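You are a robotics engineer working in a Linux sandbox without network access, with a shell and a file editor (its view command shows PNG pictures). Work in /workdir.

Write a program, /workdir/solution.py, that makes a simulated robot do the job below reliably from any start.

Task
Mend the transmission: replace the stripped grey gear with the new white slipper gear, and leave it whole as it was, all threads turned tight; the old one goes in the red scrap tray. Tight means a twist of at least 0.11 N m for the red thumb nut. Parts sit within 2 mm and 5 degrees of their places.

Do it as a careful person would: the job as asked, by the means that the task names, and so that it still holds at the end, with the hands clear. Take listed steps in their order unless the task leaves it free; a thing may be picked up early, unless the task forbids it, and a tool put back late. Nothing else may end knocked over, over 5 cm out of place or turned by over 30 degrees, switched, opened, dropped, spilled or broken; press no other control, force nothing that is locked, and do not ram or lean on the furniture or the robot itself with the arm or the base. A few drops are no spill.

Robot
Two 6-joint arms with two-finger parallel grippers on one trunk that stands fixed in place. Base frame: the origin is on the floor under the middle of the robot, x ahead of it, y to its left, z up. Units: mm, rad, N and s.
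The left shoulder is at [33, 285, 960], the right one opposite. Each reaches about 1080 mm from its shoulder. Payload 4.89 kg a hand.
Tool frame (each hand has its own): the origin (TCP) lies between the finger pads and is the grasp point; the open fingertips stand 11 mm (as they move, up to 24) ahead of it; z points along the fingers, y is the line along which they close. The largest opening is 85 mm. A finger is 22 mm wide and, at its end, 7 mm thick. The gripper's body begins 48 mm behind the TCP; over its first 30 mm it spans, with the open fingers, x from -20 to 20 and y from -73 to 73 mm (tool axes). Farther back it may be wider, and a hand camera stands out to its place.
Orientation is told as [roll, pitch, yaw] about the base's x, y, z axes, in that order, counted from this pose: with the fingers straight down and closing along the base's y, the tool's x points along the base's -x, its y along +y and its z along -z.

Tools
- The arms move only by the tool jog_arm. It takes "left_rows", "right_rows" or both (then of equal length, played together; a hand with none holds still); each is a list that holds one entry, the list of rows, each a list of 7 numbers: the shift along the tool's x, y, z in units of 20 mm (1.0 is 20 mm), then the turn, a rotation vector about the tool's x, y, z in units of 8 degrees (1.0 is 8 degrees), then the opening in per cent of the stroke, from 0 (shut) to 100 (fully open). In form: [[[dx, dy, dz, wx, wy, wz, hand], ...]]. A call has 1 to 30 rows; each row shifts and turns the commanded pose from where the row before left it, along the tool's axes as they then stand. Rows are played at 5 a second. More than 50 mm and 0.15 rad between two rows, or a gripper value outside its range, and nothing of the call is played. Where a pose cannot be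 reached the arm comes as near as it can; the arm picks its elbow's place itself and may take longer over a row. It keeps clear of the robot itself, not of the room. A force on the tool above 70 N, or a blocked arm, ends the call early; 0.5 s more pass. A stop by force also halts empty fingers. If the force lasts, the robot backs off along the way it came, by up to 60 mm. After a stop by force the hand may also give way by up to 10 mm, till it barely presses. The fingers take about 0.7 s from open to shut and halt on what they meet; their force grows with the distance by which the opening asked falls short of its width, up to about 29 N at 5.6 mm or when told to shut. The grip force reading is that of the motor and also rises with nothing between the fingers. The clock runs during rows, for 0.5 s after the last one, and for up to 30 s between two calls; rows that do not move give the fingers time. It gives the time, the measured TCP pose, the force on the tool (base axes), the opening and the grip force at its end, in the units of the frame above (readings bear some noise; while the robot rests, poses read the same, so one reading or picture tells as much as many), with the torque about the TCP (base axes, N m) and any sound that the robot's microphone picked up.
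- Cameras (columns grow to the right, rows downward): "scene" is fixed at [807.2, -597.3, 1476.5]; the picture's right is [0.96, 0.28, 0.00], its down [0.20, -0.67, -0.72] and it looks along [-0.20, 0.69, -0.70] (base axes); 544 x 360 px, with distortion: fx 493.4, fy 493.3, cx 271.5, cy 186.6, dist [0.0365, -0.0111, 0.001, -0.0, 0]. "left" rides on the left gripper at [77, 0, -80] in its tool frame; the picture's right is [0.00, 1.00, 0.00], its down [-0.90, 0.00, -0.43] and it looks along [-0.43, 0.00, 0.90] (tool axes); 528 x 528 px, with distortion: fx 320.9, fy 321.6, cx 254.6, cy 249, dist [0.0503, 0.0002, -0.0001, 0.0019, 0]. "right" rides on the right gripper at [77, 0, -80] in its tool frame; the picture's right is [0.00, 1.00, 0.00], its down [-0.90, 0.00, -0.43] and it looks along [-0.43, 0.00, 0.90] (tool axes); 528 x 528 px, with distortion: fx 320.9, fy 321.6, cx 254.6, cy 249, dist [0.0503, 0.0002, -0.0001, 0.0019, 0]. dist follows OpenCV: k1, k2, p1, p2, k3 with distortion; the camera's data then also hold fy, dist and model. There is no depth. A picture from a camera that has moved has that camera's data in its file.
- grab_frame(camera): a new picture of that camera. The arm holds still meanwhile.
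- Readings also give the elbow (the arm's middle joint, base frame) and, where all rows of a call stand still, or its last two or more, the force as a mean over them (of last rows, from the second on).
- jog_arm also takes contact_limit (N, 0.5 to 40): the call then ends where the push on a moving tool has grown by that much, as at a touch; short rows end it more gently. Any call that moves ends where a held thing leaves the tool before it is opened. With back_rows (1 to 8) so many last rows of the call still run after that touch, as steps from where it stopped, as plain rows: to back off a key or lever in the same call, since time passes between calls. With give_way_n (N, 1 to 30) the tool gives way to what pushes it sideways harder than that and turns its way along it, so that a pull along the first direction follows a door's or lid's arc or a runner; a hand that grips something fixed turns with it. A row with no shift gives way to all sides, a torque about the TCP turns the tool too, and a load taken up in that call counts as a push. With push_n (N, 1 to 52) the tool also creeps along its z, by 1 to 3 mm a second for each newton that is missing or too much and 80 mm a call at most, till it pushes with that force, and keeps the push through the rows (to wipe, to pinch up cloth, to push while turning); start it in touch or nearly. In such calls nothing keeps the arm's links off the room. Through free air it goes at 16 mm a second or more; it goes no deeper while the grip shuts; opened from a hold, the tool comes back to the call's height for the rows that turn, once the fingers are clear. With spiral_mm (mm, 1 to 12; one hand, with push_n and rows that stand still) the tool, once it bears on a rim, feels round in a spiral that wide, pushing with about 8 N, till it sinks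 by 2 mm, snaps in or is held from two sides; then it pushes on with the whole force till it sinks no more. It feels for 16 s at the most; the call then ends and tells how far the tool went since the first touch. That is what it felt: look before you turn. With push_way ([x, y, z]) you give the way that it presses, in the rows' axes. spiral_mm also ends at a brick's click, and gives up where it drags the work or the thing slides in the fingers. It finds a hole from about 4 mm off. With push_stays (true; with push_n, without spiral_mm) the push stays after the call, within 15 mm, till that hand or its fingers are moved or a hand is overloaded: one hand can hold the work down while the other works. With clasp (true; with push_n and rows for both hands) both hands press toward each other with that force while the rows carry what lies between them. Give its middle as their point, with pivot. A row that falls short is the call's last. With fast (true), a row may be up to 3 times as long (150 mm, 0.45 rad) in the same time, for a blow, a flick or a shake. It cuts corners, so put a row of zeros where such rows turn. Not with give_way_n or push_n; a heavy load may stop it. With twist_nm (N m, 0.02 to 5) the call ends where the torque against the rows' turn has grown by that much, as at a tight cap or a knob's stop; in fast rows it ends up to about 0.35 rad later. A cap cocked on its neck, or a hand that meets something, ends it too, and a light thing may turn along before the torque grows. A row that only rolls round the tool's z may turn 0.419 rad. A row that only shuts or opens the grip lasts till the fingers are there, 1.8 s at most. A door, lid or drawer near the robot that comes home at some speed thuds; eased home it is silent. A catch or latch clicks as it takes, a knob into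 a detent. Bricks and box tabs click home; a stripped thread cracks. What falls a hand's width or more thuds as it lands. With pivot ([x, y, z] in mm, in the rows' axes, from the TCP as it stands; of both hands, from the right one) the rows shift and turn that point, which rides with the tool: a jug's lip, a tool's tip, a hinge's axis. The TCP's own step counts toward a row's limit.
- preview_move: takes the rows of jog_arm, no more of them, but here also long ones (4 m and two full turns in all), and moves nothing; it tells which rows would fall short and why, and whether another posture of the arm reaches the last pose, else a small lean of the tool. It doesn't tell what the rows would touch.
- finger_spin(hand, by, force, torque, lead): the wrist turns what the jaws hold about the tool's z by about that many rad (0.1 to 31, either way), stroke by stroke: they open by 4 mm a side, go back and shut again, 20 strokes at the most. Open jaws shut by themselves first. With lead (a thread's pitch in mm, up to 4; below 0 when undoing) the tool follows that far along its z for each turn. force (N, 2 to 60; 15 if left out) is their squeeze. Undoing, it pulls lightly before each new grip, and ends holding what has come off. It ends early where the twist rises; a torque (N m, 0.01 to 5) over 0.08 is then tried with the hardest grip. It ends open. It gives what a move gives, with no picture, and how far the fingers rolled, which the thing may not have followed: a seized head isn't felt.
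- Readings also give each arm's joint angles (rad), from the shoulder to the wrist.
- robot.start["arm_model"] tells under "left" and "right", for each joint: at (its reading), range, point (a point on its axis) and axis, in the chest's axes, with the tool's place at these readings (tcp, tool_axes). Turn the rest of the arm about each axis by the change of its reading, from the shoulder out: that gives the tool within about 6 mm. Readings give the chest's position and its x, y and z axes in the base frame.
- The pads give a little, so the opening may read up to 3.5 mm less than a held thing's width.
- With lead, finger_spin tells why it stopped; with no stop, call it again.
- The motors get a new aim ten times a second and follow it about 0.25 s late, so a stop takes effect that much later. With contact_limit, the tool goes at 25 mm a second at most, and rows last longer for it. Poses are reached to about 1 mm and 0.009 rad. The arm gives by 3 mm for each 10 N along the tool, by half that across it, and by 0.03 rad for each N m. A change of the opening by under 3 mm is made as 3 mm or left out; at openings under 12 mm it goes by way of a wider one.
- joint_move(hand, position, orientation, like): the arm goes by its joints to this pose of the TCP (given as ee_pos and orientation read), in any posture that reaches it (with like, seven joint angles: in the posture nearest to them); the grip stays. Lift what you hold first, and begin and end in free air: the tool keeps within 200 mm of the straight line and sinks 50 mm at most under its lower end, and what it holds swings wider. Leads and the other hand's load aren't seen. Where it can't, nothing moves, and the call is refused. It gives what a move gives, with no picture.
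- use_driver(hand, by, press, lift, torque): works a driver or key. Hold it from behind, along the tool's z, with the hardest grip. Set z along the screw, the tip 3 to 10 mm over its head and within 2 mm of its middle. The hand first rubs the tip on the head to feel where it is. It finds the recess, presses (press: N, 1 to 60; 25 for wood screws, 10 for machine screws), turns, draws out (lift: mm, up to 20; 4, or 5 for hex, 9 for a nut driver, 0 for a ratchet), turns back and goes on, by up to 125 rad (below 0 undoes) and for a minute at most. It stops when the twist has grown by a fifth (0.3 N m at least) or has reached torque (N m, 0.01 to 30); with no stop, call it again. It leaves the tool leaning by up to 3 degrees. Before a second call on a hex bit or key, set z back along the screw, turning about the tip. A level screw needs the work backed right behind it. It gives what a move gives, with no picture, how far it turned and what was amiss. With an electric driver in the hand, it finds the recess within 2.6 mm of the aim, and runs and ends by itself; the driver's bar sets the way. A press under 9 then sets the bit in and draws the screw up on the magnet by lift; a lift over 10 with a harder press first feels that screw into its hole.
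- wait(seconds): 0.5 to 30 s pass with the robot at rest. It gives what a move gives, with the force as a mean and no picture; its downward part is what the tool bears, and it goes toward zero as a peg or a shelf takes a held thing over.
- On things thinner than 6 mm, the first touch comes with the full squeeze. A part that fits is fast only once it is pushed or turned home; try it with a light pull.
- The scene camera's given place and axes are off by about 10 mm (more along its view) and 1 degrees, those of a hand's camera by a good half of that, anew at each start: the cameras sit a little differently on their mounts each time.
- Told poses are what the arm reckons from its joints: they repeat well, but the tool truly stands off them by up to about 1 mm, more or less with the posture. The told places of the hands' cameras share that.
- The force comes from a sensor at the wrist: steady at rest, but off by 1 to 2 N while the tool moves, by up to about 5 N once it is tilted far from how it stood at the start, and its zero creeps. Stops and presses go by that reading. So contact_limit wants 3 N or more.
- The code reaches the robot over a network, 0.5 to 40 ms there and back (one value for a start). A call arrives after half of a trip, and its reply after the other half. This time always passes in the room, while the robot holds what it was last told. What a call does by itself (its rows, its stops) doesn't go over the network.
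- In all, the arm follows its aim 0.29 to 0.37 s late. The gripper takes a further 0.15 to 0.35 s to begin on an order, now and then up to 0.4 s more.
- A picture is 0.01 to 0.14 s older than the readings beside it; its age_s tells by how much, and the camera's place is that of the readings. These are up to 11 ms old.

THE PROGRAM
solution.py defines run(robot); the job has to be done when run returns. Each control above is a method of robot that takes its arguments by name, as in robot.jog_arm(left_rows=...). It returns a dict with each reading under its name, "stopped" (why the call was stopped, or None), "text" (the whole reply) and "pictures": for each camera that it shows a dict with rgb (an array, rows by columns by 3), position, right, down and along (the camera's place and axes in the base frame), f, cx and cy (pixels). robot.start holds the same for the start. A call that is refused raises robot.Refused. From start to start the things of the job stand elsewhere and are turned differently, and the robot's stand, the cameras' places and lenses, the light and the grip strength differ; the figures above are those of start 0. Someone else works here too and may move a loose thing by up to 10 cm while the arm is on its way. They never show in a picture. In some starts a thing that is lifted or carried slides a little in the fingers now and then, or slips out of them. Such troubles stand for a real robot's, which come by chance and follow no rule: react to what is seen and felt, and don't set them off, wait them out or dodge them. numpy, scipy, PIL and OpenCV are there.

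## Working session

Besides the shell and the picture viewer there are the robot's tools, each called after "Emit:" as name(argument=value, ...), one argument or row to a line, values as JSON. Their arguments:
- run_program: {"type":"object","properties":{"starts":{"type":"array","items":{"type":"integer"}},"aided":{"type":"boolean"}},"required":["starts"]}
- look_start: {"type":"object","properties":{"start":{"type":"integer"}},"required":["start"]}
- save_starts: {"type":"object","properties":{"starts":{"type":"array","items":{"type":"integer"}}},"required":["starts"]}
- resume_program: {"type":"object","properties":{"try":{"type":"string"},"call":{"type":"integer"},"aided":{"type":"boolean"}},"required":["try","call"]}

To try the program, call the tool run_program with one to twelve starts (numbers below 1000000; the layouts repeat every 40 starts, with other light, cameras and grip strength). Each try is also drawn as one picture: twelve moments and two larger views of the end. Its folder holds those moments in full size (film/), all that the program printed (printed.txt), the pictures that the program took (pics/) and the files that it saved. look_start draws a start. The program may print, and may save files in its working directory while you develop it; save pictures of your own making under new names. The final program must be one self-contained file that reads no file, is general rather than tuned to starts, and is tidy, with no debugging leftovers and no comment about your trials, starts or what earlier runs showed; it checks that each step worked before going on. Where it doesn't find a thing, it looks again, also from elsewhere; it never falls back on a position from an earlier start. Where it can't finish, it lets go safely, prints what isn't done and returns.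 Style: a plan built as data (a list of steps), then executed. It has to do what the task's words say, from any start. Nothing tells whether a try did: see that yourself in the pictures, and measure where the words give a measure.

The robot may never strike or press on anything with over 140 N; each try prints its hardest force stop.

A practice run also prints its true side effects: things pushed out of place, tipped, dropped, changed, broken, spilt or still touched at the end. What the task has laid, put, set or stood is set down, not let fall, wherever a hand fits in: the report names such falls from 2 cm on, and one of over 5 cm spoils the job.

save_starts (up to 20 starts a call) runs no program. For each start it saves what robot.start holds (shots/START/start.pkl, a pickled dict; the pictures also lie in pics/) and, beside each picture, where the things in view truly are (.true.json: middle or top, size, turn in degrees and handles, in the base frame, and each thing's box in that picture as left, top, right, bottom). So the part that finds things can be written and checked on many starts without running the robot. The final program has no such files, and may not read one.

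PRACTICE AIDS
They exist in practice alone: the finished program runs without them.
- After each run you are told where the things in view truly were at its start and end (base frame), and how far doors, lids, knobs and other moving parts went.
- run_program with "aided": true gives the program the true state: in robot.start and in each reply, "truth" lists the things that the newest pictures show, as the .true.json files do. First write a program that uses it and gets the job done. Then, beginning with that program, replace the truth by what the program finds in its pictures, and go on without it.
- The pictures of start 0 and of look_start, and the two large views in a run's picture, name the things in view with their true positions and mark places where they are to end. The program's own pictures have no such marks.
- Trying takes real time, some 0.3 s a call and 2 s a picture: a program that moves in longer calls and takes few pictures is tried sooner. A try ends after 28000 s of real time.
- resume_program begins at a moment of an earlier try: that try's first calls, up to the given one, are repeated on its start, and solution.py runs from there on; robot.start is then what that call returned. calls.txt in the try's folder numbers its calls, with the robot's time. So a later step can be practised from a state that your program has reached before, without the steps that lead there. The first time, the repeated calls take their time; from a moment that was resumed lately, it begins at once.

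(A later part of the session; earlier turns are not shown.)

```bash
cd /workdir; wc -l dev/main.py; sed -n 1,420p dev/main.py
```

```text
1180 dev/main.py
"""Mends the transmission: swaps its stripped grey gear for the white one and closes it up again.

Lengths are in mm, angles in rad, forces in N and twists in N m, all in the robot's base frame.
"""
from collections import namedtuple

import cv2
import numpy as np
from scipy.optimize import least_squares, minimize
from scipy.spatial.transform import Rotation

BENCH = 750.0                   # height of the bench top
CARRY = BENCH + 92              # a carried part's underside clears the shaft at this height
TRAVEL = BENCH + 130            # the empty hand's TCP clears the whole transmission at this height
OVERVIEW = BENCH + 220          # TCP height for wide looks
OPEN = 85.0
THREAD = 6.0                    # the nut runs this far down the shaft, at 1 mm a turn
TIGHT = 0.11
LEAN = (-0.6, 0.87)             # how far the hand may lean over the bench, toward its camera and away from it
YAWS = np.arange(-11, 12) * 0.2   # the turns of the hand to choose from
TRAY_SIZE = (104, 84)
ATTEMPTS = 7

# A ring is a round edge across which a shade is higher (sign 1) or lower (-1) on the inside. Of an outline, only
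# the half far from the camera or near to it shows. A look is a set of rings and the least likeness that counts as
# seen; it may add the colour of the face at a radius and a height, and another look that must not be seen.
# Heights count from the part's underside.
Ring = namedtuple("Ring", "shade radius height sign half", defaults=[0])
Look = namedtuple("Look", "rings least face unless", defaults=[None, None])
FAR, NEAR = 1, -1

# A shape is a pile of drums, each (radius, bottom, top). A tumbled part is gripped by its first drum, at the waist.
Shape = namedtuple("Shape", "colour waist drums")

# seat: height of its underside over the bench when fitted; width: where it is gripped; tips: height of the
# fingertips over its underside in that grip; loose, held, fitted: its looks on the bench, in the hand, on the shaft.
Part = namedtuple("Part", "name seat height radius width tips shape loose held fitted")

PAD = (Ring("blue", 11.9, 8, -1), Ring("blue", 7, 8, 1))
GREY_FACE = Look(PAD + (Ring("light", 11.9, 8, 1), Ring("light", 7, 8, -1)), 0.64)
TEETH, BORE = Ring("light", 26.1, 8, 1), Ring("light", 2.8, 8, -1)
COILS = (Ring("red", 6.6, 11.7, -1, FAR), Ring("red", 6.6, 0, -1, NEAR))
KNURL = (Ring("light", 2.8, 10.5, -1), Ring("red", 10.1, 10.5, 1, FAR), Ring("red", 10.1, 0, 1, NEAR))
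BOSS_UP = Look((Ring("light", 6.6, 11, 1),), 0.28)
DOME = (Ring("blue", 16.5, 48.5, 1), Ring("light", 16.5, 48.5, 1), Ring("blue", 31.75, 14, 1, NEAR))
DISC = Shape("grey", 4, ((26.7, 0, 8),))

OLD_GEAR = Part("grey gear", 44, 8, 27, 54, 1, DISC, GREY_FACE, GREY_FACE, GREY_FACE)
NEW_GEAR = Part("white gear", 44, 8, 27, 54, 1, DISC,
                Look((TEETH, BORE, Ring("blue", 26.5, 8, 1)), 0.6, ("white", 22, 8)),
                Look(PAD + (TEETH, BORE), 0.33), Look(PAD + (TEETH,), 0.22))
PLATE = Part("pressure plate", 52, 10, 14, 16, 4.8, Shape("grey", 1.5, ((14, 0, 3), (8, 3, 10))),
             Look((Ring("light", 2.8, 9.5, -1), Ring("blue", 14.2, 3, 1), Ring("light", 13.9, 3, 1)), 0.68),
             Look((Ring("light", 2.9, 10, -1), Ring("light", 7.9, 10, 1)), 0.55),
             Look((Ring("light", 13.9, 3, 1),), 0.25))
SPRING = Part("spring", 62, 12, 7, 13.7, 1.5, Shape("green", 6, ((6.6, 0, 12),)),
              Look(COILS + (Ring("light", 3.2, 11.7, -1),), 0.85, ("green", 5, 11.7)),
              Look(COILS + (Ring("light", 3.4, 12, -1),), 0.55),
              Look(COILS + (Ring("red", 3.3, 11.7, 1),), 0.5, ("green", 5, 11.7)))
NUT = Part("thumb nut", 74, 11, 10.5, 20.5, 1.5, Shape("red", 6.5, ((10.3, 2, 11), (7, 0, 2))),
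           Look(KNURL, 0.8, ("red", 7, 10.5), BOSS_UP), Look(KNURL, 0.42), Look(KNURL[1:] + KNURL[1:2], 0.45))
COVER = Part("cover", 39, 51, 32, 32.5, 34, Shape("haze", 42, ((16.5, 15, 51), (32, 0, 15))),
             Look(DOME + (Ring("blue", 31.75, 14, 1),), 0.49), Look(DOME, 0.25),
             Look((Ring("purple", 32, 6, -1), Ring("light", 16.5, 48.5, 1)), 0.22))
BARE_SHAFT = Look((Ring("purple", 14, 44, -1),), 0.75)
CLOSED_BOX = Look((Ring("red", 10.1, 84.5, 1), Ring("purple", 27.5, 52, -1)), 0.4)


class Setback(Exception):
    """Something did not work this time; the step may be tried again."""


# ---------------------------------------------------------------------------------------------------- pictures

def balanced(rgb):
    """The picture without its colour cast and evenly exposed, going by its grey things and the wooden bench."""
    rgb = np.array(rgb, np.float32)
    red, green, blue = cv2.split(cv2.resize(rgb, None, fx=0.25, fy=0.25, interpolation=cv2.INTER_AREA) + 1)
    usable = (green > 20) & (np.maximum(red, blue) < 245)
    tints = np.log([(red / green)[usable], (green / blue)[usable]])
    counts, edges, _ = np.histogram2d(*tints, 160, [[-0.8, 0.8]] * 2)
    grey, wood = cv2.GaussianBlur(counts, (0, 0), 3)[:-25, :-32], cv2.GaussianBlur(counts, (0, 0), 5)[25:, 32:]
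    cast = edges[list(np.unravel_index((grey * wood).argmax(), grey.shape))]
    bench = green[usable][distance(tints.T, cast + [0.25, 0.32]) < 0.12]
    if len(bench) < 100:
        return rgb
    return rgb * np.float32(np.exp([-cast[0] - 0.03, 0, cast[1]]) * np.clip(130 / np.median(bench), 0.8, 2.0))


class Shot:
    """A picture with its camera. A hand's camera is placed from the TCP by its mount: a shift and a turn."""

    def __init__(self, picture, anchor=None, mount=None):
        self.told_axes = Rotation.from_matrix([picture["right"], picture["down"], picture["along"]]).as_matrix()
        self.anchor = np.array(picture["position"] if anchor is None else anchor, float)
        self.told_mount = np.r_[self.told_axes @ (picture["position"] - self.anchor), 0, 0, 0]
        self.focal = np.array([picture["f"], picture.get("fy", picture["f"])], float)
        self.middle = np.array([picture["cx"], picture["cy"]], float)
        self.dist = np.array(picture.get("dist", np.zeros(5)), float)
        self.place(self.told_mount if mount is None else mount)
        red, green, blue = cv2.split(cv2.GaussianBlur(balanced(picture["rgb"]), (0, 0), 0.7) + 12)
        self.shades = {"light": np.log(red + green + blue), "red": np.log(red / green),
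                       "blue": np.log(blue / red), "purple": np.log(blue / green)}
        aside, down = (np.indices(red.shape)[::-1] - self.middle[:, None, None]) / self.focal[:, None, None]
        beside_fingers = (down < 0.1) | (down < 0.6) & (np.abs(aside) < 0.25) | (anchor is None)
        brown = (red > 1.02 * green) & (red < 1.55 * green) & (green > 1.05 * blue) & (green < 1.75 * blue)
        usual = np.median(self.shades["blue"][brown]) if brown.any() else 0
        vividness = np.hypot(self.shades["blue"], self.shades["red"])
        self.masks = {"wood": brown & (red > 50) & (self.shades["blue"] < usual + 0.25),
                      "purple": (blue > 1.4 * green) & (red > 1.1 * green) & (blue > 0.9 * red) & (blue > 60),
                      "red": (red * blue > 1.2 * green * green) & (red > 1.25 * np.maximum(green, blue)),
                      "green": (green > 1.15 * red) & (green > 1.1 * blue),
                      "white": np.minimum(red, blue) > 152,
                      "grey": beside_fingers & (vividness < -0.5 * usual),
                      "haze": beside_fingers & (vividness < -0.72 * usual)}
        self.masks["bench"] = beside_fingers & self.masks["wood"]

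    def place(self, mount):
        self.position = self.anchor + self.told_axes.T @ mount[:3]
        self.axes = Rotation.from_rotvec(mount[3:]).as_matrix() @ self.told_axes

    def project(self, points):
        q = (points - self.position) @ self.axes.T
        depth = np.maximum(q[..., 2], 1.0)
        x, y = np.clip(q[..., 0] / depth, -2, 2), np.clip(q[..., 1] / depth, -2, 2)
        k1, k2, p1, p2, k3 = self.dist
        r = x * x + y * y
        scale = 1 + r * (k1 + r * (k2 + r * k3))
        bent = np.stack([x * scale + 2 * p1 * x * y + p2 * (r + 2 * x * x),
                         y * scale + 2 * p2 * x * y + p1 * (r + 2 * y * y)], -1)
        return bent * self.focal + self.middle

    def on_plane(self, pixels, z):
        """Where the rays through these pixels meet the level plane at height z."""
        flat = ((np.array(pixels, float) - self.middle) / self.focal).reshape(-1, 1, 2)
        flat = cv2.undistortPoints(flat, np.eye(3), self.dist).reshape(-1, 2)
        rays = np.c_[flat, np.ones(len(flat))] @ self.axes
        return self.position + rays * ((z - self.position[2]) / np.minimum(rays[:, 2], -1e-3))[:, None]

    def sample(self, image, grid):
        """The image's values at a grid of points in the room (0 outside the picture)."""
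        pixels = self.project(grid).astype(np.float32)
        return cv2.remap(np.asarray(image, np.float32), pixels[..., 0], pixels[..., 1], cv2.INTER_LINEAR)


def heading(angle):
    return np.array([np.cos(angle), np.sin(angle)])


def distance(a, b):
    return np.linalg.norm(np.asarray(a)[..., :2] - np.asarray(b)[..., :2], axis=-1)


def level_grid(centre, cells, cell, z):
    """A level square of points, so many cells to each side of the centre."""
    steps = np.arange(-cells, cells + 1) * cell
    x, y = np.meshgrid(centre[0] + steps, centre[1] + steps, indexing="ij")
    return np.dstack([x, y, np.full(x.shape, float(z))])


def middle_of_peak(places, score, share):
    weight = np.maximum(score - share * score.max(), 0).ravel() + 1e-9
    return weight @ places.reshape(len(weight), -1)[:, :2] / weight.sum()


def likeness(shot, look, centre, z, cells, cell, width):
    """For each place of a grid, how well the look's rings would lie on edges in the picture (1 at best)."""
    places = level_grid(centre, cells, cell, z)[..., :2]
    sight = (places - shot.position[:2]).astype(np.float32)
    size, ways = len(places), [heading(angle) for angle in np.arange(32) * np.pi / 16]

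    def reader(image, radius, height):
        border = int(radius / cell) + 1
        flat = shot.sample(image, level_grid(centre, cells + border, cell, z + height))

        def at(offset):
            i, j = border + np.rint(offset / cell).astype(int)
            return flat[i:i + size, j:j + size]
        return at

    score = np.zeros((size, size), np.float32)
    for ring in look.rings:
        shade = reader(shot.shades[ring.shade], ring.radius + width, ring.height)
        for way in ways:
            step = ring.sign * (shade((ring.radius - width) * way) - shade((ring.radius + width) * way))
            step /= np.sqrt(step * step + 0.015)
            score += 2 * step * (ring.half * (sight @ way) > 0) if ring.half else step
    if look.face:
        colour, radius, height = look.face
        face = reader(shot.masks[colour], radius, height)
        score *= sum(face(radius * way) for way in ways) > 0.3 * len(ways)
    return places, score / (len(ways) * len(look.rings))


def find_round(shot, look, centre, z, span, shun=()):
    """The middle of the thing with this look and its underside at z, within span of the centre; or None."""
    pixel = np.linalg.norm(shot.position - [*centre[:2], z]) / shot.focal[0]
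    if span > 2.5:
        cell = float(np.clip(pixel, 1.0, 1.5))
        places, score = likeness(shot, look, centre, z, int(span / cell) + 1, cell, 1.3 * cell)
        for middle, radius in shun:
            score[distance(places, middle) < radius] = -1
        centre = places.reshape(-1, 2)[score.argmax()]
    places, score = likeness(shot, look, centre, z, int(min(span, 2.5) / 0.2), 0.2, min(1.5 * pixel, 2.0))
    middle = middle_of_peak(places, score, 0.85)
    if score.max() < look.least or look.unless and find_round(shot, look.unless, middle, z, 0.6) is not None:
        return None
    return middle


def find_motor_plate(shot):
    """The middle of the transmission's purple plate, or None."""
    mask = cv2.morphologyEx(shot.masks["purple"].astype(np.uint8), cv2.MORPH_OPEN, np.ones((3, 3)))
    count, labels = cv2.connectedComponents(cv2.dilate(mask, np.ones((5, 5))))
    found = []
    for label in range(1, count):
        rows, columns = np.nonzero((labels == label) & (mask > 0))
        points = shot.on_plane(np.c_[columns, rows], BENCH + COVER.seat)[:, :2].astype(np.float32)
        area = cv2.contourArea(cv2.convexHull(points))
        if 1200 < area < 24000:
            found.append((area, cv2.minAreaRect(points)[0]))
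    return np.array(max(found)[1]) if found else None


def find_tray(shot, centre, span):
    """The middle of the scrap tray and the heading of its long sides, even if half of it is hidden; or None."""
    cell, fits = 2.0, []
    evidence = shot.masks["red"].astype(np.float32) - shot.masks["wood"]
    square = level_grid((0, 0), int((span + 60) / cell), cell, 0)
    angles = np.radians(np.arange(0, 180, 4))
    for angle in angles:
        grid = square @ Rotation.from_euler("z", -angle).as_matrix() + [*centre[:2], BENCH + 13]
        score = cv2.blur(shot.sample(evidence, grid), tuple(int(side / cell) + 3 for side in TRAY_SIZE[::-1]))
        fits.append((score.max(), middle_of_peak(grid, score, 0.98)))
    scores = np.array([fit[0] for fit in fits])
    if scores.max() < 0.25:
        return None
    doubled = middle_of_peak(heading(2 * angles).T, scores, 0.97)
    return fits[scores.argmax()][1], np.arctan2(doubled[1], doubled[0]) / 2


def find_patch(shots, part, bench, allowed, heights):
    """The point over an allowed cell where the pictures agree best on a patch of the part's colour; or None."""
    size, best = int((part.radius + part.height / 2) / bench.CELL), (0.2, None)
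    for height in heights:
        grid = bench.grid + [0, 0, height]
        colour = np.mean([shot.sample(shot.masks[part.shape.colour], grid) for shot in shots], axis=0) ** 2
        score = allowed * (cv2.blur(colour, (size, size)) - cv2.blur(colour, (5 * size // 2,) * 2))
        if score.max() > best[0]:
            best = score.max(), grid.reshape(-1, 3)[score.argmax()]
    return best[1]


def fit_pose(shots, part, middle):
    """The waist and the axis of a part that lies any way up near a point, going by its outlines; or None."""
    circle = heading(np.arange(20) * np.pi / 10).T
    drums = np.array([[[*(radius * way), height - part.height / 2] for height in ends for way in circle]
                      for radius, *ends in part.shape.drums])
    views = []
    for shot in shots:
        scale = shot.focal[0] / np.linalg.norm(shot.position - middle)
        half = int(1.3 * scale * (np.linalg.norm(drums, axis=-1).max() + 14))
        pixel = np.rint(shot.project(middle))
        colour = cv2.getRectSubPix(np.float32(shot.masks[part.shape.colour]), (2 * half + 1,) * 2, tuple(pixel))
        views.append((shot, pixel - half, colour, np.ones((2 * int(3 * scale) + 1,) * 2)))

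    def misfit(pose):
        points, overlaps = pose[:3] + drums @ Rotation.from_euler("ZY", pose[3:]).as_matrix().T, []
        for shot, corner, colour, border in views:
            drawn = np.zeros(colour.shape, np.uint8)
            for drum in np.rint(16 * (shot.project(points) - corner)).astype(np.int32):
                cv2.fillConvexPoly(drawn, cv2.convexHull(drum), 255, cv2.LINE_AA, 4)
            spilt = ((cv2.dilate(drawn, border) - drawn) * colour).sum()
            overlaps.append((drawn * colour).sum() / (drawn.sum() + spilt + 1))
        afloat = points[..., 2].min() - BENCH
        return 0.03 * max(0, -afloat) + 0.005 * np.clip(afloat, 0, 8) - np.mean(overlaps)

    def improved(poses, effort):
        steps = np.vstack([np.zeros(5), np.diag([2, 2, 2, 0.25, 0.25])])
        fits = [minimize(misfit, pose, method="Nelder-Mead", options=dict(initial_simplex=pose + steps, maxfev=effort))
                for pose in poses]
        return [fit.x for fit in sorted(fits, key=lambda fit: fit.fun)]

    starts = [np.r_[middle, turn, tilt] for turn in np.arange(8) * np.pi / 4 for tilt in (0.3, 0.9, 1.6, 2.3, 2.85)]
    pose = improved(improved(starts, 40)[:8], 200)[0]
    axis = Rotation.from_euler("ZY", pose[3:]).as_matrix()[:, 2]
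    return (pose[:3] + (part.shape.waist - part.height / 2) * axis, axis) if misfit(pose) < -0.55 else None


def summit(score):
    """The place of a map's highest value, to a fraction of a cell, and that value (-1 if on the border)."""
    i, j = np.unravel_index(np.argmax(score), score.shape)
    if not (0 < i < score.shape[0] - 1 and 0 < j < score.shape[1] - 1):
        return np.array([i, j], float), -1.0
    around = score[i - 1:i + 2, j - 1:j + 2].astype(float)
    slope = np.array([around[2, 1] - around[0, 1], around[1, 2] - around[1, 0]]) / 2
    cross = (around[2, 2] + around[0, 0] - around[0, 2] - around[2, 0]) / 4
    curve = np.array([[around[2, 1] + around[0, 1] - 2 * around[1, 1], cross],
                      [cross, around[1, 2] + around[1, 0] - 2 * around[1, 1]]])
    return np.array([i, j]) - np.clip(np.linalg.pinv(curve) @ slope, -1, 1), float(score[i, j])


def grain_matches(shots, centre, search):
    """For each two pictures, the pairs of pixels that show the same bit of the bench's grain."""
    cell, size = 0.8, 16
    grid = level_grid(centre, 280, cell, BENCH)
    grain, usable = [], []
    for shot in shots:
        flat = shot.sample(shot.shades["light"], grid)
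        grain.append(cv2.GaussianBlur(flat, (0, 0), 0.8) - cv2.GaussianBlur(flat, (0, 0), 5))
        near = distance(grid, shot.position) < 1.3 * (shot.position[2] - BENCH)
        usable.append(cv2.blur(shot.sample(shot.masks["wood"], grid) * near, (2 * size + 12,) * 2) > 0.95)
    span = size + search
    spots = [(i, j) for i in range(span, len(grid) - span, 24) for j in range(span, len(grid) - span, 24)]
    matches = []
    for a in range(len(shots)):
        for b in range(a):
            pairs = []
            for i, j in spots:
                if usable[a][i, j] and usable[b][i, j]:
                    peak, best = summit(cv2.matchTemplate(grain[b][i - span:i + span + 1, j - span:j + span + 1],
                                                          grain[a][i - size:i + size + 1, j - size:j + size + 1],
                                                          cv2.TM_CCOEFF_NORMED))
                    if best > 0.5:
                        pairs.append([grid[i, j], grid[i, j] + [*((peak - search) * cell), 0]])
            if pairs:
                pairs = np.array(pairs)
                matches.append((shots[a], shots[b], shots[a].project(pairs[:, 0]), shots[b].project(pairs[:, 1])))
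    return matches


def fit_mount(shots, centre):
    """The camera's mount that makes the bench's grain agree between the pictures; None if none does."""
    told = shots[0].told_mount
    spread = np.array([6.0] * 3 + [0.012] * 3)

    def misfit(trial, matches):
        for shot in shots:
            shot.place(trial)
        gaps = [(a.on_plane(p, BENCH) - b.on_plane(q, BENCH))[:, :2].ravel() for a, b, p, q in matches]
        return np.concatenate(gaps + [0.1 * (trial - told) / spread])

    mount = told
    for search, tolerance in ((36, 1.0), (5, 0.2), (3, 0.15)):
        matches = grain_matches(shots, centre, search)
        if sum(len(match[2]) for match in matches) < 60:
            return None
        mount = least_squares(misfit, mount, args=(matches,), loss="cauchy", f_scale=tolerance, x_scale=spread).x
        rest = np.median(np.abs(misfit(mount, matches)))
    return mount if rest < 0.35 and np.all(np.abs(mount - told) < 5 * spread) else None


class BenchMap:
    """Where the bench has been seen to be bare."""
    CELLS, CELL = 220, 2.0

    def __init__(self, centre):
        self.grid = level_grid(centre, self.CELLS, self.CELL, BENCH)
        self.bare = np.zeros(self.grid.shape[:2], bool)
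        self.blocked = distance(self.grid, centre) < 45

    def add(self, shot):
        """Adds what the camera of an open hand sees."""
        steep = distance(self.grid, shot.position) < 1.2 * (shot.position[2] - BENCH)
        self.bare |= steep & (cv2.blur(shot.sample(shot.masks["bench"], self.grid), (5, 5)) > 0.7)

    def add_motor_plate(self, shot):
        purple = shot.sample(shot.masks["purple"], self.grid + [0, 0, COVER.seat])
        self.blocked |= cv2.blur(purple, (3, 3)) > 0.9

    def disc(self, centre, radius):
        return distance(self.grid, centre) < radius

    def room(self, discs):
        """For each cell, the way to the nearest thing, counting these discs as things."""
        free = self.bare & ~self.blocked
        for centre, radius in discs:
            free &= ~self.disc(centre, radius)
        return self.CELL * cv2.distanceTransform(np.pad(free, 1).astype(np.uint8), cv2.DIST_L2, 5)[1:-1, 1:-1]

    def lane(self, room, yaw, length):
        """For each cell, the least room along a line through it, this far to both sides."""
        half = int(length / self.CELL)
        line = np.zeros((2 * half + 1,) * 2, np.uint8)
        line[tuple(np.rint(half + np.outer(heading(yaw), np.arange(-half, half + 1, 5))).astype(int))] = 1
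        return cv2.erode(room, line)

    def cell_of(self, point):
        return tuple(np.clip(np.rint((point - self.grid[0, 0, :2]) / self.CELL).astype(int), 0, 2 * self.CELLS))


# -------------------------------------------------------------------------------------------------------- arms

def tool_axes(yaw, pitch=0.0):
    """Fingers down, turned about the vertical by yaw and then leant about their closing line by pitch."""
    return Rotation.from_euler("ZY", [yaw, pitch]).as_matrix() @ np.diag([-1.0, 1.0, -1.0])


def tips_ahead(gap):
    """How far the fingertips stand ahead of the TCP at this opening."""
    return np.interp(gap, [21, 30, 42.5, 54.4], [24, 23.5, 22, 19.8])


def grip_height(part, underside):
    """The TCP's height when it grips the upright part."""
    return underside + part.tips + tips_ahead(part.width)


class Arm:
    """One arm, moved in the base frame. It keeps track of the commanded pose, which jog_arm's rows start from."""

    def __init__(self, robot, side):
        self.robot, self.side = robot, side
        model = robot.start["arm_model"][side]
        self.base = np.add(model["point"][0][:2], robot.start["chest position"][:2])
        self.wrist_sign = np.sign(model["axis"][-1][2])
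        self.mount, self.sightings = None, []
        self.opening, self.heard = OPEN, ""
        self.free_lift = 0.0        # the upward force that the hand last read in free air
        self.read(robot.start)
```

```bash
cd /workdir; sed -n 420,820p dev/main.py
```

```text
        self.read(robot.start)
        self.aim_where_it_is()

    def read(self, reply):
        def reading(name):
            return np.array(reply[f"{self.side}_{name}"], float)

        self.position, self.joints = reading("ee_pos"), reading("joint angles")
        self.axes = Rotation.from_euler("xyz", reading("orientation")).as_matrix() @ tool_axes(0)
        self.lift, self.twist = reading("ft_force")[2], reading("wrist_torque")[2]
        self.gap, self.squeeze = float(reading("finger_gap")), float(reading("finger_force"))
        self.heard += "".join(line for line in reply["text"].splitlines() if line.startswith("heard"))

    def aim_where_it_is(self):
        self.aim, self.aim_axes = self.position.copy(), self.axes.copy()
        rough = self.wrist_sign * (self.joints[-1] - self.joints[0])
        exact = np.arctan2(-self.axes[0, 1], self.axes[1, 1])
        self.yaw = rough + (exact - rough + np.pi) % (2 * np.pi) - np.pi
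        self.pitch = np.arcsin(self.axes[2, 0]) * (abs(self.axes[2, 0]) > 0.02)

    def yaw_range(self):
        middle = self.yaw - self.wrist_sign * self.joints[-1]
        return middle - 2.85, middle + 2.85

    def margin(self, places, z):
        """How far these places lie inside the reach of the upright hand at this height."""
        return np.hypot(np.sqrt(815.0 ** 2 - (z - 718.0) ** 2) + 100, 133) - distance(places, self.base)

    def within(self, place, z, spare=10):
        """The point at this height that is nearest to the place and can be reached."""
        inward = (self.base - place[:2]) / distance(self.base, place)
        return [*(place[:2] + inward * max(0, spare - self.margin(place, z))), z]

    def holds(self, width):
        return abs(self.gap - width) < 4 and self.squeeze > 10

    def move(self, *legs, **options):
        """Goes along straight legs; False if it was stopped on the way or fell short.

        A leg may give: to, z or dz, yaw, pitch, gap (mm), step (mm a row) and rest (still rows at its end).
        """
        rows, point, axes, yaw, pitch = [], self.aim, self.aim_axes, self.yaw, self.pitch
        upright_only = True
        for leg in legs:
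            self.opening = leg.get("gap", self.opening)
            hand = min(100.0, 100 * self.opening / OPEN)
            goal = np.r_[leg.get("to", []), point[len(leg.get("to", [])):]]
            goal[2] = leg.get("z", goal[2]) + leg.get("dz", 0)
            start, shift = point, goal - point
            turn = np.array([leg.get("yaw", yaw) - yaw, leg.get("pitch", pitch) - pitch])
            rolls = not shift.any() and not turn[1] and not pitch and np.allclose(axes, tool_axes(yaw), atol=1e-9)
            upright_only &= not shift[:2].any() and not turn.any()
            count = int(np.ceil(max(np.linalg.norm(shift) / leg.get("step", 45),
                                    np.linalg.norm(turn) / (0.41 if rolls else 0.13), 1e-9)))
            for share in np.arange(1, count + 1) / count:
                new_point, new_axes = start + share * shift, tool_axes(*([yaw, pitch] + share * turn))
                rotation = Rotation.from_matrix(axes.T @ new_axes).as_rotvec() / np.radians(8)
                rows.append(np.r_[axes.T @ (new_point - point) / 20, rotation, hand].round(7).tolist())
                point, axes = new_point, new_axes
            rows += [[0] * 6 + [hand]] * leg.get("rest", 0)
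            yaw, pitch = yaw + turn[0], pitch + turn[1]
        for first in range(0, len(rows), 30):
            reply = self.robot.jog_arm(**{f"{self.side}_rows": [rows[first:first + 30]]}, **options)
            self.read(reply)
            if reply["stopped"] or "approached as far as" in reply["text"]:
                if upright_only and "lies on the row's line" in reply["text"]:
                    self.aim, self.aim_axes = np.array([*point[:2], self.position[2]]), axes
                else:
                    self.settle()
                return False
        if np.linalg.norm(self.position - point) > 20 or np.abs(self.axes - axes).max() > 0.1:
            self.settle()
            return False
        self.aim, self.aim_axes, self.yaw, self.pitch = point, axes, yaw, pitch
        return True

    def go(self, *legs, **options):
        """A move that has to get through."""
        if not self.move(*legs, **options):
            raise Setback("a move was stopped on its way")

    def settle(self):
        """After a stop: lets the arm come to rest on its new commanded pose, and takes that over."""
        self.read(self.robot.wait(seconds=0.8))
        self.aim_where_it_is()

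    def centre_on(self, place):
        """Brings the measured TCP over the place, each time from the same side because of the joints' play."""
        for _ in range(3):
            error = place - self.position[:2]
            if np.linalg.norm(error) < 0.35:
                break
            goal = self.aim[:2] + np.clip(error, -8, 8)
            self.go(dict(to=goal + [0, 2], dz=4), dict(to=goal, dz=-4))
        self.free_lift = self.lift

    def feel_round(self, push):
        """Presses down and feels for the hole in a spiral."""
        still = [0] * 6 + [100 * self.opening / OPEN]
        self.read(self.robot.jog_arm(**{f"{self.side}_rows": [[still, still]]}, push_n=push, spiral_mm=4))
        self.settle()

    def look(self):
        return Shot(self.robot.grab_frame(camera=self.side)["pictures"][self.side], self.position, self.mount)


# ----------------------------------------------------------------------------------------------------- the job

class Job:
    """What is known of the work, and the steps of the plan. Each step first looks how things stand."""

    def __init__(self, robot):
        self.robot = robot
        self.arms = [Arm(robot, side) for side in ("left", "right")]
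        self.arm = self.shaft = self.map = self.tray = self.held = None
        self.stack = [OLD_GEAR, PLATE, SPRING, NUT, COVER]      # what is on the shaft, from the bottom up
        self.places = {}            # where the loose parts were last seen
        self.awkward = set()        # loose parts that could not be gripped the usual way
        self.nut_rise = 0.0         # how far the nut stands over its seat
        self.held_width = 0.0
        self.sag = 0.0              # how far the held part may have slid down in the fingers

    @property
    def axis(self):
        """The shaft's exact place, as the working arm has seen it."""
        return np.mean(self.arm.sightings or [self.shaft], axis=0)

    def seat_of(self, part):
        return BENCH + part.seat + self.nut_rise * (part is NUT)

    # Choosing and preparing an arm

    def stand_aside(self, arm):
        arm.go(dict(z=max(arm.aim[2], OVERVIEW - 40)), dict(yaw=0),
               dict(to=[arm.base[0] + 390, np.sign(arm.base[1]) * 450, BENCH + 330], rest=1))

    def use(self, *points):
        """Takes an arm that reaches the shaft and these points (x, y, z), with its camera calibrated."""
        def margin(arm):
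            return min(arm.margin(point, point[2]) for point in (*points, [*self.shaft, CARRY + 30]))

        if self.arm is None or margin(self.arm) < 20:
            best = max(self.arms, key=margin)
            if best is not self.arm:
                self.stand_aside(next(arm for arm in self.arms if arm is not best))
                self.arm = best
                best.go(dict(to=best.within(self.shaft, OVERVIEW), yaw=0, gap=OPEN, rest=1))
        if self.arm.mount is None:
            self.calibrate()
        if not self.arm.sightings and not self.sight_shaft():
            raise Setback("what is on the shaft cannot be made out")
        return self.arm

    def calibrate(self):
        """Looks at the transmission from several sides; that gives the camera's mount and the free bench."""
        arm, shots = self.arm, []
        views = [(0, OVERVIEW, 0), (70, OVERVIEW, 1.6), (0, TRAVEL, 1.6),
                 (-70, OVERVIEW, -1.6), (0, TRAVEL, -1.6), (0, TRAVEL, 0)]
        for aside, z, yaw in views:
            arm.go(dict(to=arm.within(self.shaft + [-abs(aside) / 2, aside], z), yaw=yaw, gap=OPEN, rest=1))
            shots.append(arm.look())
            if self.map is None and z == OVERVIEW:
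                self.shaft = first_found(find_round(shots[-1], CLOSED_BOX, self.shaft, BENCH, 80), self.shaft)
        mount = fit_mount(shots, self.shaft)
        if mount is None:
            raise Setback("the hand's camera could not be calibrated")
        if self.map is None:
            seen = [find_round(shot, CLOSED_BOX, self.shaft, BENCH, 60) for shot in shots]
            seen = [place for place in seen if place is not None]
            if len(seen) < 2:
                raise Setback("the transmission is not to be seen")
            self.shaft = np.median(seen, axis=0)
            self.map = BenchMap(self.shaft)
        arm.mount = mount
        for shot in shots:
            self.map.add(shot)
            self.map.add_motor_plate(shot)

    # Finding things

    def scene(self):
        return Shot(self.robot.grab_frame(camera="scene")["pictures"]["scene"])

    def rise(self):
        self.arm.go(dict(z=max(self.arm.aim[2], TRAVEL), step=25), dict(pitch=0))

    def hover(self, place, z, yaw=0.0):
        """Takes the empty hand over a place and looks."""
        arm = self.arm
        if arm.aim[2] < TRAVEL and distance(arm.aim, place) > 5:
            self.rise()
        if abs(arm.yaw - yaw) > 0.5 and distance(arm.aim, place) < 5 or abs(arm.yaw) > 2.2:
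            arm.go(dict(yaw=yaw))
        arm.go(dict(to=arm.within(place, max(z, arm.aim[2])), yaw=yaw, gap=OPEN), dict(to=arm.within(place, z), rest=1))
        shot = arm.look()
        self.map.add(shot)
        return shot

    def wide_looks(self, place):
        """Pictures from ever wider around a place, each with the middle and the span of what it shows."""
        for z, yaw in ((TRAVEL, 0.0), (TRAVEL, 1.6), (OVERVIEW, 1.6), (OVERVIEW, -1.6)):
            yield self.hover(place, z, yaw), place, 200
        self.stand_aside(self.arm)
        yield self.scene(), self.shaft, 400
        for angle in np.arange(6) * np.pi / 3:
            yield self.hover(self.shaft + 200 * heading(angle), OVERVIEW), self.shaft + 200 * heading(angle), 220

    def sight_shaft(self):
        """Whether the topmost part, or the bare shaft, is seen as expected; notes exactly where the shaft is."""
        top = self.stack[-1] if self.stack else None
        looks = [(part.fitted, self.seat_of(part)) for part in self.stack[-2 if top is COVER else -1:]]
        for yaw in (0.0, 1.2, -1.2):
            shot = self.hover(self.axis, TRAVEL - 10, yaw)
            seen = [find_round(shot, look, self.shaft, z, 4) for look, z in looks or [(BARE_SHAFT, BENCH)]]
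            if all(place is not None for place in seen):
                if not self.arm.sightings or top in (None, COVER, OLD_GEAR, NEW_GEAR):
                    self.arm.sightings += seen[:1] * (3 if top is None else 1)
                return True
        return False

    def feel_for(self, part):
        """Whether the fingers find the part at its seat on the shaft."""
        arm = self.arm
        self.hover(self.axis, TRAVEL - 10)
        if self.reach_for(part, self.axis, self.seat_of(part)):
            arm.go(dict(gap=part.width - 6))
        found = arm.holds(part.width)
        self.let_go(part)
        return found

    def other_things(self, part):
        """Discs that the other loose parts and the tray take up."""
        discs = [(place, other.radius) for other, place in self.places.items() if other is not part]
        return discs + [(self.tray[0], 56)] * (self.tray is not None and part is not OLD_GEAR)

    def see(self, part, shot, centre, span):
        """Looks for a loose part in a picture and notes its place."""
        shun = [(place, 0.8 * radius) for place, radius in self.other_things(part)] + [(self.shaft, 25)]
        place = find_round(shot, part.loose, centre, BENCH, span, shun)
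        if place is not None:
            self.places[part] = place
        return place is not None

    def see_closely(self, part, place, span):
        return any(self.see(part, self.hover(place, TRAVEL, yaw), place, span) for yaw in (0.0, 1.6))

    def search(self, part):
        """Whether the part is seen standing anywhere on the bench."""
        return any(self.see(part, *view) for view in self.wide_looks(self.places.get(part, self.shaft)))

    def seek(self, part):
        if not self.search(part):
            raise Setback(f"the {part.name} is not to be seen")

    def seek_tray(self):
        for shot, centre, span in self.wide_looks(self.shaft):
            self.tray = find_tray(shot, centre, span)
            if self.tray:
                return
        raise Setback("the scrap tray is not to be seen")

    def free_spot(self, part):
        """A bare place near the transmission, well within reach and with room for the fingers."""
        grid = self.map.grid
        room = self.map.room([(place, radius + 10) for place, radius in self.other_things(part)]) - part.radius
        way, margin = distance(grid, self.shaft), self.arm.margin(grid, TRAVEL)
        worth = 8 * np.minimum(room, 45) - way + 0.5 * np.minimum(margin, 120)
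        worth[(room < 12) | (way < 115) | (margin < 25)] = -np.inf
        if np.isinf(worth.max()):
            raise Setback(f"there is no free place for the {part.name}")
        return grid.reshape(-1, 3)[worth.argmax(), :2]

    def grip_yaw(self, part, place, choices=YAWS, width=None):
        """The turn of the hand that keeps fingers, body and camera best clear of the things around."""
        room = self.map.room(self.other_things(part))
        tall = [(self.shaft, 45)] + [(at, 25) for other, at in self.places.items() if other is COVER is not part]

        def worth(yaw):
            ahead, across = -heading(yaw), heading(yaw + np.pi / 2)
            fingers = min(room[self.map.cell_of(place + side * ((width or part.width) / 2 + 14) * across + edge * ahead)]
                          for side in (-1, 1) for edge in (-8, 8))
            body = min(distance(place + offset, at) - radius for at, radius in tall
                       for offset in (55 * across, -55 * across, 45 * ahead, 85 * ahead))
            return 3 * min(fingers, 16) + min(body, 35) - 3 * abs(yaw)

        return max(choices, key=worth)

    # Handling parts

    def carry(self, *legs, **options):
        """Moves with the held part and checks that it is still there; False if the move was stopped."""
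        part, arm = self.held, self.arm
        done = arm.move(*legs, **options)
        self.places[part] = arm.position[:2]
        if not arm.holds(self.held_width):
            self.held = None
            raise Setback(f"the {part.name} slipped out")
        if not done and not options:
            raise Setback("a move was stopped on its way")
        return done

    def reach_for(self, part, place, underside):
        """Lowers the open fingers round a part; False if they meet something on the way."""
        arm, z = self.arm, grip_height(part, underside)
        arm.go(dict(to=place, gap=part.width + 14))
        arm.centre_on(place)
        return arm.move(dict(z=z, step=5), contact_limit=5) or arm.position[2] < z + 2

    def take_hold(self, part, place, underside):
        if not self.reach_for(part, place, underside):
            raise Setback(f"the fingers met something on their way to the {part.name}")
        self.grip(part)

    def grip(self, part):
        self.arm.go(dict(gap=0))
        if not self.arm.holds(part.width):
            raise Setback(f"the fingers missed the {part.name}")

    def lift(self, part, higher=0):
        """Lifts the gripped part to the carrying height, gently at first."""
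        self.held, self.held_width, self.sag = part, self.arm.gap, 0.0
        self.carry(dict(dz=6, step=2), dict(z=grip_height(part, CARRY) + higher, step=12))

    def let_go(self, part, wider=14):
        self.held = None
        self.arm.go(dict(gap=part.width + wider), dict(dz=max(35, part.height), step=15))

    def lift_off(self, part):
        """Takes the topmost part off the shaft."""
        self.sight_shaft()
        self.take_hold(part, self.axis, self.seat_of(part))
        if part is NUT:
            self.unscrew()
        self.stack.remove(part)
        self.lift(part)

    def pick_up(self, part):
        """Takes a part from the bench, looking again on the way in case it has been moved."""
        z, yaws = grip_height(part, BENCH), YAWS
        self.awkward.add(part)
        for _ in range(8):
            expected = self.places.get(part, self.shaft)
            arm = self.use([*expected, z + 40])
            yaw = self.grip_yaw(part, expected, yaws)
            if self.see(part, self.hover(expected, TRAVEL, yaw), expected, 140):
                place = self.places[part]
                if distance(place, expected) > 8:
                    continue
                if arm.margin(place, z + 40) < 2:
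                    raise Setback(f"the {part.name} is out of reach")
                self.map.bare |= self.map.disc(place, part.radius + 8)
                arm.go(dict(to=arm.within(place, z + 65, 2), gap=part.width + 14))
                arm.go(dict(to=place, z=z + part.height - part.tips + 14, step=5, rest=1), contact_limit=7)
                if self.see(part, arm.look(), place, 100) and distance(self.places[part], place) < 3:
                    self.take_hold(part, self.places[part], BENCH)
                    self.awkward.remove(part)
                    self.lift(part)
                    return
            else:
                self.seek(part)
            if distance(self.places[part], expected) < 8:
                yaws = YAWS[np.abs(YAWS - yaw) > 0.7]
        raise Setback(f"the {part.name} does not stay where it is seen")

    def set_down(self, part, floor, wider=14):
        """Lowers the held part until it touches the floor, and lets go."""
        arm, z = self.arm, grip_height(part, floor)
        self.carry(dict(z=z + 32, step=25))
        self.carry(dict(z=z + 8, step=5), dict(z=z - 6, step=2.5), contact_limit=3.5)
        if arm.position[2] > z + 6 + self.sag:
            self.sag = arm.position[2] - z
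            self.map.blocked |= self.map.disc(arm.position, part.radius + 10)
            raise Setback(f"something is in the way under the {part.name}")
        self.let_go(part, wider)

    def park(self):
        """Stands the held part on a free bit of the bench."""
        part, arm = self.held, self.arm
        spot = self.free_spot(part)
        yaw = self.grip_yaw(part, spot)
        if abs(arm.yaw) > 2.2:
            self.carry(dict(yaw=yaw))
        self.carry(dict(to=spot, yaw=yaw))
        self.set_down(part, BENCH)
        if not self.see(part, self.hover(spot, arm.aim[2], yaw), spot, 15):
            self.seek(part)

    def line_up(self, part, yaw=0.0):
        """Brings the held part's bore over the shaft; gives how far it sits off the TCP, along the tool's x."""
        arm = self.arm
        self.carry(dict(to=self.axis, yaw=0))
        self.carry(dict(yaw=yaw, rest=1))
        underside = arm.position[2] - grip_height(part, 0)
        seen = find_round(arm.look(), part.held, arm.position[:2], underside, 6)
        offset = 0.0 if seen is None else (seen - arm.position[:2]) @ arm.axes[:2, 0]
        if abs(offset) > 2.6 or seen is None and part is not COVER:
            raise Setback(f"the {part.name} sits askew in the fingers")
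        arm.centre_on(self.axis + offset * heading(yaw))
        return offset

    def lower_onto_shaft(self, part, rise, slack):
```

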